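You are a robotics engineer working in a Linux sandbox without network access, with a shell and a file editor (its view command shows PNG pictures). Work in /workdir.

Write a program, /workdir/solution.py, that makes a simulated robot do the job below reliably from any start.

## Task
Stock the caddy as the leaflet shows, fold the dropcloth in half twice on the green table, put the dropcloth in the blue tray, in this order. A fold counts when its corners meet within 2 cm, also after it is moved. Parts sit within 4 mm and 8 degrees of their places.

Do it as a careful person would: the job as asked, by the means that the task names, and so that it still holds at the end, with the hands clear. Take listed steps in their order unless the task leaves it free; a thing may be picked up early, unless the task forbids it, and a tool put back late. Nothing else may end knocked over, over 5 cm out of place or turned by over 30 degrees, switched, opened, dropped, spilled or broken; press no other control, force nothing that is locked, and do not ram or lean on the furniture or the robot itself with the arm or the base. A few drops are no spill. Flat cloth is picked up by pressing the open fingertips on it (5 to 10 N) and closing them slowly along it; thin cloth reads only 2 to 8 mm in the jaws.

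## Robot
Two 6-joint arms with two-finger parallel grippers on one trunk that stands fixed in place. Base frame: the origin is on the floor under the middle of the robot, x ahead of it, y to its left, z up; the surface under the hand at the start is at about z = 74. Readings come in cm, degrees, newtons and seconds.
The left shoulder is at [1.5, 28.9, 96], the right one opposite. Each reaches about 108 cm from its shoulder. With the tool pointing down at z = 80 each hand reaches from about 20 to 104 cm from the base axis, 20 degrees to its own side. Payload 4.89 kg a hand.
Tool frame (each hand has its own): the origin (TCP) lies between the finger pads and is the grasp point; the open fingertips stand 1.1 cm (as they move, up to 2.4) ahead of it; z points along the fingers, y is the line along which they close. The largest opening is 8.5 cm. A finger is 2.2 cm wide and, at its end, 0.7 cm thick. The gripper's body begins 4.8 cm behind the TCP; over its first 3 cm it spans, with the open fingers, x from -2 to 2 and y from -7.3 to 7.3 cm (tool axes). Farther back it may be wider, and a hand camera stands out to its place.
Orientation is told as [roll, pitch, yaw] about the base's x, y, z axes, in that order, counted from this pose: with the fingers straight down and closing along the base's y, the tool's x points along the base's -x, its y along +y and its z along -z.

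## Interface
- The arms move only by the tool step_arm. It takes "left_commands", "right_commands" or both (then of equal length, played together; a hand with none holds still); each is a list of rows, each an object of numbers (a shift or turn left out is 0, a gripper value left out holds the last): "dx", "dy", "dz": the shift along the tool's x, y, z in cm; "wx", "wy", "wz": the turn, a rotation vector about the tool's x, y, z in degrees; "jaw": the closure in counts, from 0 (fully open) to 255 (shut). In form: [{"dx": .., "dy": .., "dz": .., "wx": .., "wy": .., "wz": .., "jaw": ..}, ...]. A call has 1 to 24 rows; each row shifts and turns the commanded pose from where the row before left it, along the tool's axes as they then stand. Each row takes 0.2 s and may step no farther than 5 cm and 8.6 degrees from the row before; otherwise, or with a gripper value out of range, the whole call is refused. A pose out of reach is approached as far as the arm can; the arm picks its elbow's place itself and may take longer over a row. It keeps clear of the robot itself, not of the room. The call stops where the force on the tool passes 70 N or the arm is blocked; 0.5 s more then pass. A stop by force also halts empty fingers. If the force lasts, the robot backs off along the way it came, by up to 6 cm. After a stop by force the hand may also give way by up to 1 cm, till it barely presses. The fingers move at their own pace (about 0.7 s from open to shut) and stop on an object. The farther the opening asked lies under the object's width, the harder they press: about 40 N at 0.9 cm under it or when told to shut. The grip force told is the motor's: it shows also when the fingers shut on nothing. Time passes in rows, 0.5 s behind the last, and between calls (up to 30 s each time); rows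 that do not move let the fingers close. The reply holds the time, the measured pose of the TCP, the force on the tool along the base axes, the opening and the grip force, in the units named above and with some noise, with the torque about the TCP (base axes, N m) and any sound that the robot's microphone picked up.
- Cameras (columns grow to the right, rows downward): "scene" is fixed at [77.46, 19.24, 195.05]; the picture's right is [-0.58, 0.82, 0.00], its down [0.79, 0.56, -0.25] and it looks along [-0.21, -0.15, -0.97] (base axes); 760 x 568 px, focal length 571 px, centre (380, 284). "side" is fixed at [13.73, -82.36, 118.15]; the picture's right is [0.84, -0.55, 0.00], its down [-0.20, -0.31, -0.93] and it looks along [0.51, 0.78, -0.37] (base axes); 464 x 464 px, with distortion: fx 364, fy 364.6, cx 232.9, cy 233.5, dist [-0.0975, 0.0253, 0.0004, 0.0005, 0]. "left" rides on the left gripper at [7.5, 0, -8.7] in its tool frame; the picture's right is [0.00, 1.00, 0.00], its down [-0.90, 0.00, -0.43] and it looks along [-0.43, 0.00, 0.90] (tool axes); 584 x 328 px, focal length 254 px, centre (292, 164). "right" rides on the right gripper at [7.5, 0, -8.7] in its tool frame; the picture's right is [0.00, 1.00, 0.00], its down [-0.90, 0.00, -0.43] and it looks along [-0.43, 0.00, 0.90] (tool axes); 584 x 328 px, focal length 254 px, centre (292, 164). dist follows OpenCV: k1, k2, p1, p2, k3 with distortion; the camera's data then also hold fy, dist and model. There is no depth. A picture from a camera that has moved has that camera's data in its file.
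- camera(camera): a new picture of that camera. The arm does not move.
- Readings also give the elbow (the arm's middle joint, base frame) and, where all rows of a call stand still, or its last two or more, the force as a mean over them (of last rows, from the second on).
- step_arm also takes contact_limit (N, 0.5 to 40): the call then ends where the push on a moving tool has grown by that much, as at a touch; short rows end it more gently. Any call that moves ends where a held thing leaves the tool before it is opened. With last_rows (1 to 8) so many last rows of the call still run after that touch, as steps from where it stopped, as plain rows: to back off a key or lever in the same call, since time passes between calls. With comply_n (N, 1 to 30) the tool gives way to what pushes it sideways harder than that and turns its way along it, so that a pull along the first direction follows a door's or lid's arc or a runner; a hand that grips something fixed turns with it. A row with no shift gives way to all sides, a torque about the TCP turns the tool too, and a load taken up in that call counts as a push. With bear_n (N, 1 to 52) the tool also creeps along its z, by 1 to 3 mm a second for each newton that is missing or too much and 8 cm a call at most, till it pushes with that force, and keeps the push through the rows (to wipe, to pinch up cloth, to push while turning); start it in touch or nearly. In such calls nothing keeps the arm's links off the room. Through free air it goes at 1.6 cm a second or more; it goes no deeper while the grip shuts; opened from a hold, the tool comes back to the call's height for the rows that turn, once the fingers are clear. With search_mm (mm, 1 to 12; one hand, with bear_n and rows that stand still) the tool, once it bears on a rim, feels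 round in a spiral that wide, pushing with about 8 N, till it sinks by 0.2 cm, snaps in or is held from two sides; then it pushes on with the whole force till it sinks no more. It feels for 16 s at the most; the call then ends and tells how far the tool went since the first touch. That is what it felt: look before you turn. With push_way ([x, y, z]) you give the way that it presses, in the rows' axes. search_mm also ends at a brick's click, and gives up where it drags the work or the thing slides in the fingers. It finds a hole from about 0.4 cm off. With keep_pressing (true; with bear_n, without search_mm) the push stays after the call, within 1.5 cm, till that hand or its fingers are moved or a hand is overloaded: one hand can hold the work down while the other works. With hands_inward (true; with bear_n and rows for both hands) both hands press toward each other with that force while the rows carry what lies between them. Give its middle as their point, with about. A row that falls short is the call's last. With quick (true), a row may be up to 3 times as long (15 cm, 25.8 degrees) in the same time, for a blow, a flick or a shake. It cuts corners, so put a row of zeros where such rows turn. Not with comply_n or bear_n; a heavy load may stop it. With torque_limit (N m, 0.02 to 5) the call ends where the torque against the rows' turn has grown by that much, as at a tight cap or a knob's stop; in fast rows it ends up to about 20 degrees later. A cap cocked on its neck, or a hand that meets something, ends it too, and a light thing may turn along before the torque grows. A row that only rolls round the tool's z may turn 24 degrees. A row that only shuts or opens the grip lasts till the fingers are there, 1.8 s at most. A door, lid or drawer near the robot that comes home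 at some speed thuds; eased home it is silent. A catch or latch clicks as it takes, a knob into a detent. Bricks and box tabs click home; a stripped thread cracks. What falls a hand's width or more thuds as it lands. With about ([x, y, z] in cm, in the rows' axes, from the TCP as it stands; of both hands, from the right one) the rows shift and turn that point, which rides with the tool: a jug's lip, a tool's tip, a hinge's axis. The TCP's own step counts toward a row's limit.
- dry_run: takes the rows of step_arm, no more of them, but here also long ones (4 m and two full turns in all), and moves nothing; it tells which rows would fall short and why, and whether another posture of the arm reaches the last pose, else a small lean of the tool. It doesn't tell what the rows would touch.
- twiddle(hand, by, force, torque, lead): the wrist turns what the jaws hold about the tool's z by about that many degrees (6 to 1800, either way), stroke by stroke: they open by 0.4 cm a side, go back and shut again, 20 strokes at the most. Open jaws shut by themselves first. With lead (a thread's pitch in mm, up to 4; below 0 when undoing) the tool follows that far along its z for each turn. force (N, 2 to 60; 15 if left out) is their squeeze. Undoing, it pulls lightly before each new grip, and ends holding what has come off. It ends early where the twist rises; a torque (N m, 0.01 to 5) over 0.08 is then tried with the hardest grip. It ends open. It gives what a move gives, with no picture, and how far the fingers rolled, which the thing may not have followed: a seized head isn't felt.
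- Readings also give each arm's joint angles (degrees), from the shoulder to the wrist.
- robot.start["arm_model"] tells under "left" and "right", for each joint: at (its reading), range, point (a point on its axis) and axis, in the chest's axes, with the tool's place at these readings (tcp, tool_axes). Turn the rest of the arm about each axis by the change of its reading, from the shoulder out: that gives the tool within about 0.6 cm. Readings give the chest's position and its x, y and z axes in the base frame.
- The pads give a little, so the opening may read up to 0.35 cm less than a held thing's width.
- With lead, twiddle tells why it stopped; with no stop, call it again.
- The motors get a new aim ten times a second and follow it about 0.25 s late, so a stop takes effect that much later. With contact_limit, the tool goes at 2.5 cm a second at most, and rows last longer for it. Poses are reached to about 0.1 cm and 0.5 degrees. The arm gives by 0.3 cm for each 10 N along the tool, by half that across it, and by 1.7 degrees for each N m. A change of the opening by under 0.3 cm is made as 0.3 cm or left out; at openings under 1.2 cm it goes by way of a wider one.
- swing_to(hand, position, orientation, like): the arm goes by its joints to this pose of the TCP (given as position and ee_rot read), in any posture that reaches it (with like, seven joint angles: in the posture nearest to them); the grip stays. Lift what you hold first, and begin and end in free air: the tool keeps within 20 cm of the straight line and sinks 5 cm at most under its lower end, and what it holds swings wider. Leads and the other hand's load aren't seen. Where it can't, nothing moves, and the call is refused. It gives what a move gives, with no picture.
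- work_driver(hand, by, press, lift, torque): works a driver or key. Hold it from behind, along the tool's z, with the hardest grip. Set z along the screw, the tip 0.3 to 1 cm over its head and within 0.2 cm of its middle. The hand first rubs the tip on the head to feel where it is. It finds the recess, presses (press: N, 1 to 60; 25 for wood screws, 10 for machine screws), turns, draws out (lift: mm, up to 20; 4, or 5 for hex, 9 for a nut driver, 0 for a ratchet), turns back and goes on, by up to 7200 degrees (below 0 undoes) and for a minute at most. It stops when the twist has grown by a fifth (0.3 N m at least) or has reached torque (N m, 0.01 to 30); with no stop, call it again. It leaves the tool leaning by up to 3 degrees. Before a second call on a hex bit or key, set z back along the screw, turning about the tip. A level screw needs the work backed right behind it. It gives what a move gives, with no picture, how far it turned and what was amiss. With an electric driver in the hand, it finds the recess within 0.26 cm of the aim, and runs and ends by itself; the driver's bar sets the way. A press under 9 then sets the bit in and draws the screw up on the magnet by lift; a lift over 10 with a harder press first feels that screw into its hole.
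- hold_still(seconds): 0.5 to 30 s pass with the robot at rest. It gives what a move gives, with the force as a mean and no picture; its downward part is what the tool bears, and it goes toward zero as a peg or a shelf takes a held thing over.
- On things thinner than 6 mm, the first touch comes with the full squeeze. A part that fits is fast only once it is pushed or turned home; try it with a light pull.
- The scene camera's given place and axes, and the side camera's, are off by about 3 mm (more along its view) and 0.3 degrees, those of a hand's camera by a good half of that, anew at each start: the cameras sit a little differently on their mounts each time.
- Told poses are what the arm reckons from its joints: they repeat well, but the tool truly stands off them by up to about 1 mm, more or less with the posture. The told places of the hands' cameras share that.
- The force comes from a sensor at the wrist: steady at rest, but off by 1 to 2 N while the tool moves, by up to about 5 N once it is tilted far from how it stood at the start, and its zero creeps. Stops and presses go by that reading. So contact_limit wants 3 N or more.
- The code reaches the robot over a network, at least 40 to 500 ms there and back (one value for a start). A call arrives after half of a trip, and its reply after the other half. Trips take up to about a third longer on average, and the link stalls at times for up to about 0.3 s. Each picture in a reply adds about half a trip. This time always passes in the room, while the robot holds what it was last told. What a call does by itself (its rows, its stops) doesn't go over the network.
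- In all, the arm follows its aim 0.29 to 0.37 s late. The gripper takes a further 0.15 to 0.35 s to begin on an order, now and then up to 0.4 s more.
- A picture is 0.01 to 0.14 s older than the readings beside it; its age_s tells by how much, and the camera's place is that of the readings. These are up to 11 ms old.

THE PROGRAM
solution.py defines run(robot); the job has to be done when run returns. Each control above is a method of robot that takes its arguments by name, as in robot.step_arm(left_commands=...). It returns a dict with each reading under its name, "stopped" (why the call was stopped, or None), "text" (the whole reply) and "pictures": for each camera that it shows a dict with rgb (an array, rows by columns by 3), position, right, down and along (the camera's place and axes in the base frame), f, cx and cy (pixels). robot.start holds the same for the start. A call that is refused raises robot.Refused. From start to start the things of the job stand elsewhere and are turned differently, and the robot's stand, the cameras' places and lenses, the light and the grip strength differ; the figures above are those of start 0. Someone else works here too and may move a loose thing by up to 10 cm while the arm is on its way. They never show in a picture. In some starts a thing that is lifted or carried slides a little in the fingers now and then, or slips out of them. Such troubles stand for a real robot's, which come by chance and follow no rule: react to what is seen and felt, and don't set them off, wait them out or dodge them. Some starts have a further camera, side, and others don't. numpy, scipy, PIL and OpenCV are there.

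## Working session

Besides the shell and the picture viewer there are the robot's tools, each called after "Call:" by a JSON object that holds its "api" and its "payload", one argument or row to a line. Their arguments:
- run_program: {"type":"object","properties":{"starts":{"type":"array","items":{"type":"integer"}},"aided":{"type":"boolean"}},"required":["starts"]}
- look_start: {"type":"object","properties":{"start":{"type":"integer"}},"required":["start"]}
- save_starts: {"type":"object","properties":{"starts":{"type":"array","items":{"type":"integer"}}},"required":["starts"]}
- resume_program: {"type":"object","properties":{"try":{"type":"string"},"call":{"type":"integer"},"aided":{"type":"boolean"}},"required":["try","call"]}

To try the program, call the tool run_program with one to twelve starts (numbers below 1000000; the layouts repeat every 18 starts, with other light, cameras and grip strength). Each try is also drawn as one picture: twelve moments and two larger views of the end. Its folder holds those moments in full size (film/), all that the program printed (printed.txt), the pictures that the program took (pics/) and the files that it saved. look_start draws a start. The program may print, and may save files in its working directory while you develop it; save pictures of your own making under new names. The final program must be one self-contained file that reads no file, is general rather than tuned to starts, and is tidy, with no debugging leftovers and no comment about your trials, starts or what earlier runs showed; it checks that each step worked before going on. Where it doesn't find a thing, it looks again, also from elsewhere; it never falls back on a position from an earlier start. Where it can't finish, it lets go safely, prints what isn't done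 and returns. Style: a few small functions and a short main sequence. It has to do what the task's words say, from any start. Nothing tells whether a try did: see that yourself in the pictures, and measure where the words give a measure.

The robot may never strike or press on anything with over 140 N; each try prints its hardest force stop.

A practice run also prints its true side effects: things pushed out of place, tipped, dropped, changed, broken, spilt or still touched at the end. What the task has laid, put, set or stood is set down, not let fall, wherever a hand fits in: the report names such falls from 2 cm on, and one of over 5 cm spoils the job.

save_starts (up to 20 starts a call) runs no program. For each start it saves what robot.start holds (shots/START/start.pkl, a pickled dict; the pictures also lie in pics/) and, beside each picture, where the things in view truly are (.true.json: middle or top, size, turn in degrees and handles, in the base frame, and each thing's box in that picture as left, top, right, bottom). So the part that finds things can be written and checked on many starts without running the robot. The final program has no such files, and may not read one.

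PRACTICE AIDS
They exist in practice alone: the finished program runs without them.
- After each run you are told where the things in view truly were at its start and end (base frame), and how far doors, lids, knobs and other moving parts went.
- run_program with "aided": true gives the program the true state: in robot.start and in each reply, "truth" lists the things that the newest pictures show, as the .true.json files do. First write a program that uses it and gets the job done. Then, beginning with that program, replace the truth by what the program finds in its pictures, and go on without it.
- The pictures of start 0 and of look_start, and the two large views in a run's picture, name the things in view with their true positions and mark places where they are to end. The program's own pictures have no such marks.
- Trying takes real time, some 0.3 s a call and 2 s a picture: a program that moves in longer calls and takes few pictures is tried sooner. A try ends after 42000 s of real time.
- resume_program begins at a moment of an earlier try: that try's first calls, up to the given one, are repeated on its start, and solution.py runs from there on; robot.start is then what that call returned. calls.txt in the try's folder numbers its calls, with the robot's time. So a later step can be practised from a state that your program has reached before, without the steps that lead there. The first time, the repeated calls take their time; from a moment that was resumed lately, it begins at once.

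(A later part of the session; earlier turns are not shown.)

```bash
cd /workdir; ls; wc -l src/*.py
```

```text
base.py
build.py
dev.py
ds.py
dv.py
err.pkl
fake.py
lay.py
lay2.py
layouts.pkl
mont.py
old_p6_v2.py
old_p6_v3.py
old_p6_v4.py
pics
plan.py
runs
shots
solution.py
src
start0
t1.py
t10.py
t11.py
t12.py
t13.py
t14.py
t15.py
t16.py
t17.py
t18.py
t19.py
t2.py
t20.py
t21.py
t22.py
t23.py
t24.py
t25.py
t26.py
t27.py
t28.py
t29.py
t29b.py
t3.py
t30.py
t31.py
t32.py
t33.py
t34.py
t4.py
t5.py
t6.py
t7.py
t8.py
t9.py
v
vis.py
x1.py
x2.py
x3.py
xc.py
  272 src/p1_core.py
  151 src/p2_vision.py
  169 src/p3_parts.py
  354 src/p4_stock.py
  151 src/p5_sheet.py
  423 src/p6_cloth.py
    8 src/p9_main.py
 1528 total
```

```bash
cd /workdir; cat src/p1_core.py
```

```text
"""Stock the paint caddy, fold the dropcloth twice and lay it in the blue tray.

Lengths are in cm, angles in degrees and forces in N. Places are in the base frame.
"""
from collections import namedtuple
from itertools import product

import cv2
import numpy as np
from scipy.spatial.transform import Rotation

HANDS = LEFT, RIGHT = "left", "right"
SIDE = {LEFT: 1, RIGHT: -1}
SHOULDER = {LEFT: np.array([6.0, 42.0]), RIGHT: np.array([6.0, -42.0])}
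TABLE = 74.0
CAMERA_MOUNT = np.array([7.5, 0.0, -8.8])


class Setback(Exception):
    """A step did not work out; it may be tried again."""


class Unfinished(Exception):
    """A step of the job could not be done."""


# ---------------------------------------------------------------- geometry

Pose = namedtuple("Pose", "place axes")
Solid = namedtuple("Solid", "xy yaw half radius bottom top lean", defaults=[0])


def vec(*values):
    return np.hstack(values).astype(float)


def norm(vectors):
    return np.linalg.norm(vectors, axis=-1)


def unit(vectors):
    return vectors / np.maximum(norm(vectors), 1e-9)[..., None]


def wrap(angle, period=360):
    return (angle + period / 2) % period - period / 2


def heading(direction):
    return np.degrees(np.arctan2(direction[1], direction[0]))


def toward(angle):
    return vec(np.cos(np.radians(angle)), np.sin(np.radians(angle)))


def turn(rotation_vector):
    return Rotation.from_rotvec(rotation_vector, degrees=True).as_matrix()


def spin(yaw):
    return turn([0, 0, yaw])


def tool_axes(yaw=0, pitch=0, roll=0):
    """Axes of a tool that points down at zero angles."""
    return spin(yaw) @ turn([0, pitch, 0]) @ turn([roll, 0, 0]) @ np.diag([-1.0, 1.0, -1.0])


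def turn_between(axes, other):
    return Rotation.from_matrix(axes.T @ other).as_rotvec(degrees=True)


def compose(outer, inner):
    return Pose(outer.place + outer.axes @ inner.place, outer.axes @ inner.axes)


def relative(origin, pose):
    return Pose(origin.axes.T @ (pose.place - origin.place), origin.axes.T @ pose.axes)


def shifted(pose, shift):
    return Pose(pose.place + shift, pose.axes)


def at_height(pose, z):
    return Pose(vec(pose.place[:2], z), pose.axes)


def between(start, end, share):
    return Pose(start.place + (end.place - start.place) * share,
                start.axes @ turn(turn_between(start.axes, end.axes) * share))


def spread_out(pose, points):
    """Points given in a pose's own frame, in the base frame."""
    return pose.place + points @ pose.axes.T


def placed(points, xy, yaw, z=0.0):
    return points @ spin(yaw).T + vec(xy, z)


def gap(points, solids):
    """Distance from each point to the nearest upright rounded box, negative inside one."""
    nearest = np.full(points.shape[:-1], 99.0)
    for solid in solids:
        offset = points[..., :2] - solid.xy - (points[..., 2:] - solid.bottom) * (solid.lean, 0)
        beyond = np.abs(offset @ spin(solid.yaw)[:2, :2]) - solid.half
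        side = norm(np.maximum(beyond, 0)) + np.minimum(beyond.max(-1), 0) - solid.radius
        height = np.maximum(points[..., 2] - solid.top, solid.bottom - points[..., 2])
        nearest = np.minimum(nearest, np.maximum(side, height))
    return nearest


def ring(radius, z, x=0.0, y=0.0, count=48):
    """A level circle as edge pieces, each a point and its neighbour along the edge."""
    angle = np.linspace(0, 2 * np.pi, count, endpoint=False)[:, None] + [0, 0.01]
    return np.stack([x + radius * np.cos(angle), y + radius * np.sin(angle), z + 0 * angle], -1)


def line(start, end, spacing=0.4):
    """A straight edge as edge pieces."""
    start, end = vec(*start), vec(*end)
    count = max(2, round(norm(end - start) / spacing))
    share = np.linspace(0, 1, count + 2)[1:-1, None] + [0, 0.001]
    return start + share[..., None] * (end - start)


def frame(half_x, half_y, z, x=0.0, y=0.0):
    """A level rectangle as edge pieces."""
    corners = [(x + i * half_x, y + j * half_y, z) for i, j in ((1, 1), (-1, 1), (-1, -1), (1, -1))]
    return np.concatenate([line(corners[k - 1], corners[k]) for k in range(4)])


# ---------------------------------------------------------------- the gripper's shape

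def fingertip(width):
    """How far the fingertips stand ahead of the TCP at this opening."""
    return float(np.interp(width, [0, 1.8, 3.1, 4.5, 5.8, 7.2, 8.5], [2.47, 2.47, 2.38, 2.24, 1.97, 1.6, 1.13]))


def finger_sections(width):
    """Corners of cross-sections through both fingers, in the tool frame."""
    tip, inner, knuckle = fingertip(width), width / 2, 6.3 + 0.14 * width
    sections = [(tip, 1.1, inner, inner + 0.75), (tip - 0.7, 1.1, inner, inner + 1.35),
                (tip - 2.2, 1.1, inner, inner + 1.35), (tip - 3.8, 1.1, inner, inner + 1.35),
                (tip - 4.7, 1.9, inner, inner + 3.1), (-4.8, 1.9, 0.7, (inner + 3.1 + knuckle) / 2),
                (-6.7, 1.9, 0, knuckle), (-9.6, 1.9, 0, knuckle)]
    return np.array([[[(x, side * y, z) for x in (-half, half) for y in (near, far)]
                      for z, half, near, far in sections] for side in (-1, 1)])


def hand_points(width):
    """Points on the outside of the gripper, its camera and the wrist, in the tool frame."""
    corners = finger_sections(width).reshape(-1, 4, 3)
    fingers = [(corners[:, i] + corners[:, j]) / 2 for i in range(4) for j in range(i, 4)]
    wrist = [ring(4.3, z, count=12)[:, 0] for z in (-8, -12, -16, -20, -25, -30)]
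    camera = list(product((-5.3, 6, 8, 10), (-2.2, 0, 2.2), (-8, -12)))
    return np.concatenate(fingers + wrist + [camera])


def forearm_room(hand, tool, solids):
    """How far the forearm's end keeps from the solids; it comes down low when the tool leans outward."""
    wrist = tool.place - 24.2 * tool.axes[:, 2]
    out = wrist[:2] - SHOULDER[hand]
    across = vec(toward(heading(out) + SIDE[hand] * np.degrees(np.arcsin(min(1, 13.4 / norm(out)))) + 90), 0)
    joint = wrist - 10 * unit(np.cross(tool.axes[:, 2], across))
    return gap(joint + across * SIDE[hand] * vec(-4, 1, 6, 11, 16)[:, None], solids).min() - 8


# ---------------------------------------------------------------- moving

def row_between(start, end):
    step = vec(relative(start, end).place, turn_between(start.axes, end.axes))
    return dict(zip(("dx", "dy", "dz", "wx", "wy", "wz"), step.tolist()))


def jaw_counts(width):
    return int(np.clip(round((8.52 - width) / 0.0334), 0, 255))


class Arms:
    """Both arms, with the poses they were last told and their latest readings."""

    def __init__(self, robot):
        self.robot, self.reading = robot, robot.start
        self.aim = {hand: self.pose(hand) for hand in (LEFT, RIGHT)}
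        self.camera_error = {hand: np.zeros(6) for hand in (LEFT, RIGHT)}

    def pose(self, hand):
        return Pose(vec(*self.reading[hand + "_position"]), tool_axes(*self.reading[hand + "_ee_rot"][::-1]))

    def width(self, hand):
        return self.reading[hand + "_grip_width"]

    def squeeze(self, hand):
        return self.reading[hand + "_grip_force"]

    def force(self, hand):
        return vec(*self.reading[hand + "_ft_force"])

    def look(self, hand):
        data = self.robot.camera(camera=hand)["pictures"][hand]
        return Picture(data, self.pose(hand), self.width(hand)).correct(self.camera_error[hand])

    def reaches(self, ways):
        """Whether the hands can pass through their lists of poses."""
        rows = {hand + "_commands": [row_between(*pair) for pair in zip([self.aim[hand]] + way, way)]
                for hand, way in ways.items()}
        try:
            return "short" not in self.robot.dry_run(**rows)["text"]
        except self.robot.Refused:
            return False

    def send(self, rows, **options):
        self.reading = self.robot.step_arm(**{hand + "_commands": rows[hand] for hand in rows}, **options)
        note(self.reading, rows, options)

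    def follow(self, ways, step=4.5, width=None, **options):
        """Move the hands together through their lists of poses; tells whether they got to the end."""
        if not self.reaches(ways):
            raise Setback("a pose is out of reach")
        tracks = {hand: [self.aim[hand]] for hand in ways}
        for leg, stride in enumerate(np.broadcast_to(step, len(next(iter(ways.values()))))):
            ends = {hand: (tracks[hand][-1], way[leg]) for hand, way in ways.items()}
            count = 1 + int(max(max(norm(b.place - a.place) / stride, norm(turn_between(a.axes, b.axes)) / 8)
                                for a, b in ends.values()))
            for hand in ways:
                tracks[hand] += [between(*ends[hand], (k + 1) / count) for k in range(count)]
        for first in range(1, len(next(iter(tracks.values()))), 24):
            pieces = {hand: [self.aim[hand]] + track[first:first + 24] for hand, track in tracks.items()}
            jaw = {} if width is None else {"jaw": jaw_counts(width)}
            self.send({hand: [row_between(*pair) | jaw for pair in zip(piece, piece[1:])]
                       for hand, piece in pieces.items()}, **options)
            if not all([self.arrived(hand, piece[-1]) for hand, piece in pieces.items()]):
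                return False
        return True

    def arrived(self, hand, aim):
        """Bring the hand's aim up to date after a call, and tell whether the hand got there."""
        pose = self.pose(hand)
        miss = max(norm(pose.place - aim.place), norm(turn_between(pose.axes, aim.axes)) / 4)
        failed = bool(self.reading["stopped"]) or miss > 1.2
        self.aim[hand] = pose if failed or (miss > 0.2 and norm(self.force(hand)) < 2.5) else aim
        return not failed

    def go(self, ways, **options):
        """Like follow, for moves that nothing should stop."""
        if not self.follow(ways, **options):
            raise Setback(self.reading["stopped"] or "a move fell short")

    def move(self, hand, *poses, **options):
        self.go({hand: list(poses)}, **options)

    def feel(self, hand, *poses, limit=6, step=0.45):
        """Move slowly and stop at a touch; tells whether the way was free."""
        return self.follow({hand: list(poses)}, step=step, contact_limit=limit)

    def grip(self, hands, width):
        self.send({hand: [{"jaw": jaw_counts(width)}] for hand in hands})

    def view(self, hand, eye, yaw=0, pitch=15, width=None):
        """A picture from eye, or from as near to it as the arm reaches."""
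        for lean, back in ((0, 0), (12, 0), (24, 2), (24, 8), (36, 14)):
            axes = tool_axes(yaw, pitch - lean)
            pose = Pose(vec(*eye) - (back, 0, 0) - axes @ CAMERA_MOUNT, axes)
            if self.reaches({hand: [pose]}):
                self.move(hand, pose, width=width)
                break
        return self.look(hand)
```

```bash
cd /workdir; cat src/p5_sheet.py
```

```text
# ---------------------------------------------------------------- seeing the cloth and the tray

CELL = 0.2
CLOTH_LENGTH, CLOTH_WIDTH = 50.0, 35.0
Tip = namedtuple("Tip", "xy inward quality flaw")
Hem = namedtuple("Hem", "left right inward corners longest")
Sheet = namedtuple("Sheet", "outline area middle tips whole")


def corners_of(solid):
    half = solid.half + solid.radius
    return np.array([placed(vec(half * signs, z), solid.xy + ((z - solid.bottom) * solid.lean, 0), solid.yaw)
                     for signs in product((-1, 1), repeat=2) for z in (solid.bottom, solid.top)])


def warmth(picture, points):
    """How orange the picture is at these points, and how red."""
    colours = sample(cv2.GaussianBlur(picture.rgb, (0, 0), 0.8), picture.pixels(points))
    return tint(colours)[..., :2] @ (1, -0.5), colours[..., 0]


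def cloth_evidence(picture, grid):
    """Positive where the picture shows cloth, negative where it shows something else, NaN where it shows nothing."""
    warm, red = warmth(picture, grid)
    seen = picture.shows(grid) & (red > 22)
    plain = seen & (red < 245) & (warm > -0.25)
    if plain.sum() < 500:
        return np.full(warm.shape, np.nan)
    limit = np.percentile(warm[plain], 12) + 0.19
    if (plain & (warm > limit)).sum() > 200:
        limit = np.median(warm[plain & (warm > limit)]) - 0.09
    return np.where(seen, np.where(red < 245, warm - limit, 0.1), np.nan)


def largest_patch(mask, grid):
    """The outline of the largest patch of a mask on a level grid, in even steps of CELL; None if there is none."""
    disc = cv2.getStructuringElement(cv2.MORPH_ELLIPSE, (5, 5))
    mask = cv2.morphologyEx(mask.astype(np.uint8), cv2.MORPH_OPEN, np.ones((3, 3), np.uint8))
    contours = cv2.findContours(cv2.morphologyEx(mask, cv2.MORPH_CLOSE, disc), cv2.RETR_EXTERNAL, cv2.CHAIN_APPROX_NONE)[0]
    contour = max(contours, key=cv2.contourArea, default=None)
    if contour is None or cv2.contourArea(contour) * CELL ** 2 < 25:
        return None
    points = grid[contour[:, 0, 1], contour[:, 0, 0], :2]
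    points = sum(np.roll(points, k, 0) for k in (-1, 0, 1)) / 3
    along = np.cumsum(norm(points - np.roll(points, 1, 0)))
    steps = np.arange(0, along[-1], CELL)
    return np.stack([np.interp(steps, along, values, period=along[-1]) for values in points.T], -1)


def fit_corner(outline, index):
    """Where the straight legs on both sides of an outline's point cross, and how far they are from a flat corner."""
    legs = [outline[(index + side * np.arange(7, 40)) % len(outline)] for side in (-1, 1)]
    normals = np.array([np.linalg.svd(leg - leg.mean(0))[2][1] for leg in legs])
    levels = [leg @ normal for leg, normal in zip(legs, normals)]
    crossing = np.linalg.lstsq(normals, np.mean(levels, axis=1))[0]
    return crossing, max(np.ptp(levels, axis=1).max() / 2, norm(outline - crossing).min() - 0.2, 3 * abs(normals[0] @ normals[1]))


def find_tips(outline):
    """The points where an outline comes to a tip; the quality tells how much each is like a true corner."""
    def legs(length):
        return [(np.roll(outline, side * round(length / CELL), 0) - outline) @ (1, 1j) for side in (-1, 1)]

    def angles(length):
        ahead, behind = legs(length)
        return np.degrees(np.angle(behind / ahead)) % 360

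    blunt = angles(1.6) + angles(3.5)
    likeness = np.mean([np.exp(-((angles(length) - 93) / 22) ** 2) for length in (1.6, 3.5, 7, 12)], axis=0)
    halfway = np.degrees(np.angle(legs(5)[0])) + angles(5) / 2
    tips = []
    for index in np.argsort(blunt)[:(blunt < 290).sum()]:
        if all(norm(outline[index] - tip.xy) > 4 for tip in tips):
            corner, flaw = fit_corner(outline, index)
            tips.append(Tip(corner if flaw < 0.6 else outline[index], toward(halfway[index]), likeness[index], flaw))
    return tips


def straight_run(outline, start, side):
    """How far an outline runs straight on from one of its points: the point where that ends."""
    points = np.roll(outline[::side], -norm(outline[::side] - start).argmin(), 0)
    for count in range(min(len(points) // 2, 270), 10, -3):
        if np.abs((points[:count] - start) @ toward(heading(points[count] - start) + 90)).max() < 1:
            break
    return points[count]


def find_hems(sheet):
    """The straight edges that begin at flat corners; left and right are as seen looking into the cloth."""
    corners = [tip for tip in sheet.tips if tip.flaw < 0.8]
    for corner in corners:
        ends = [straight_run(sheet.outline, corner.xy, side) for side in (1, -1)]
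        for end in ends:
            others = [other.xy for other in corners if norm(other.xy - end) < 3.5]
            left, right = corner.xy, (others + [end])[0]
            if toward(heading(left - right) - 90) @ corner.inward < 0:
                left, right = right, left
            yield Hem(left, right, toward(heading(left - right) - 90), 1 + len(others), max(norm(ends - corner.xy)))


def see_cloth(pictures, bench):
    """The cloth's outline on the table, or None."""
    grid = level_grid(bench.corner + (33.5, 66), (33, 38), TABLE + 0.2, CELL)
    for picture in pictures:
        for solid in bench.furniture()[1:] + [bench.stocked_caddy()]:
            picture.hide(corners_of(solid._replace(radius=0.7)))
    evidence = np.fmin.reduce([cloth_evidence(picture, grid) for picture in pictures])
    outline = largest_patch(evidence > 0, grid)
    if outline is None:
        return None
    shape = cv2.moments(outline.astype(np.float32))
    unseen = cv2.dilate(np.isnan(evidence).astype(np.uint8), np.ones((5, 5), np.uint8))
    hidden = unseen[tuple(np.round((outline - grid[0, 0, :2]) / CELL).astype(int).T)].sum() * CELL
    return Sheet(outline, shape["m00"], vec(shape["m10"], shape["m01"]) / shape["m00"], find_tips(outline), hidden < 4)


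def blueness(picture, grid):
    """How much bluer than the table the picture is on a grid, NaN where it shows nothing."""
    colours = sample(cv2.GaussianBlur(picture.rgb, (0, 0), 0.8), picture.pixels(grid)) + 4
    blue = np.where(picture.shows(grid), np.log(colours[..., 2] / colours[..., 1]), np.nan)
    return blue - np.nanpercentile(blue, 15)


def see_tray(pictures, bench):
    """The blue tray as far as it is seen, with its long side along its own x; None if it is not seen."""
    grid = level_grid(bench.corner + (35, 98), (33, 28), TABLE + 4, CELL)
    outline = largest_patch(np.fmin.reduce([blueness(picture, grid) for picture in pictures]) > 0.16, grid)
    if outline is None:
        return None
    middle, size, yaw = cv2.minAreaRect(outline.astype(np.float32))
    return Solid(vec(*middle), wrap(yaw + 90 * (size[1] > size[0]), 180), np.sort(size)[::-1] / 2 - 2, 2, TABLE, TABLE + 4)


def fit_rectangle(outline):
    """The corners, anticlockwise, of the four straight edges that best follow an outline, and its worst misfit."""
    corners = cv2.boxPoints(cv2.minAreaRect(outline.astype(np.float32))).astype(float)
    for _ in range(2):
        sides = np.roll(corners, -1, 0) - corners
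        offsets = (outline[:, None] - corners) @ (1, 1j) / (unit(sides) @ (1, 1j))
        nearest, lines = np.abs(offsets.imag).argmin(1), []
        for k in range(4):
            points = outline[nearest == k].astype(np.float32)
            if len(points) < 10:
                return corners, 99.0
            dx, dy, x, y = cv2.fitLine(points, cv2.DIST_HUBER, 0.3, 0.01, 0.01)[:, 0]
            lines.append((-dy, dx, dy * x - dx * y))
        crossings = np.cross(np.roll(lines, 1, 0), lines)
        corners = crossings[:, :2] / crossings[:, 2:]
    return corners, max(np.abs(offsets.imag).min(1).max(), 0.7 * norm(outline[:, None] - corners).min(0).max())
```

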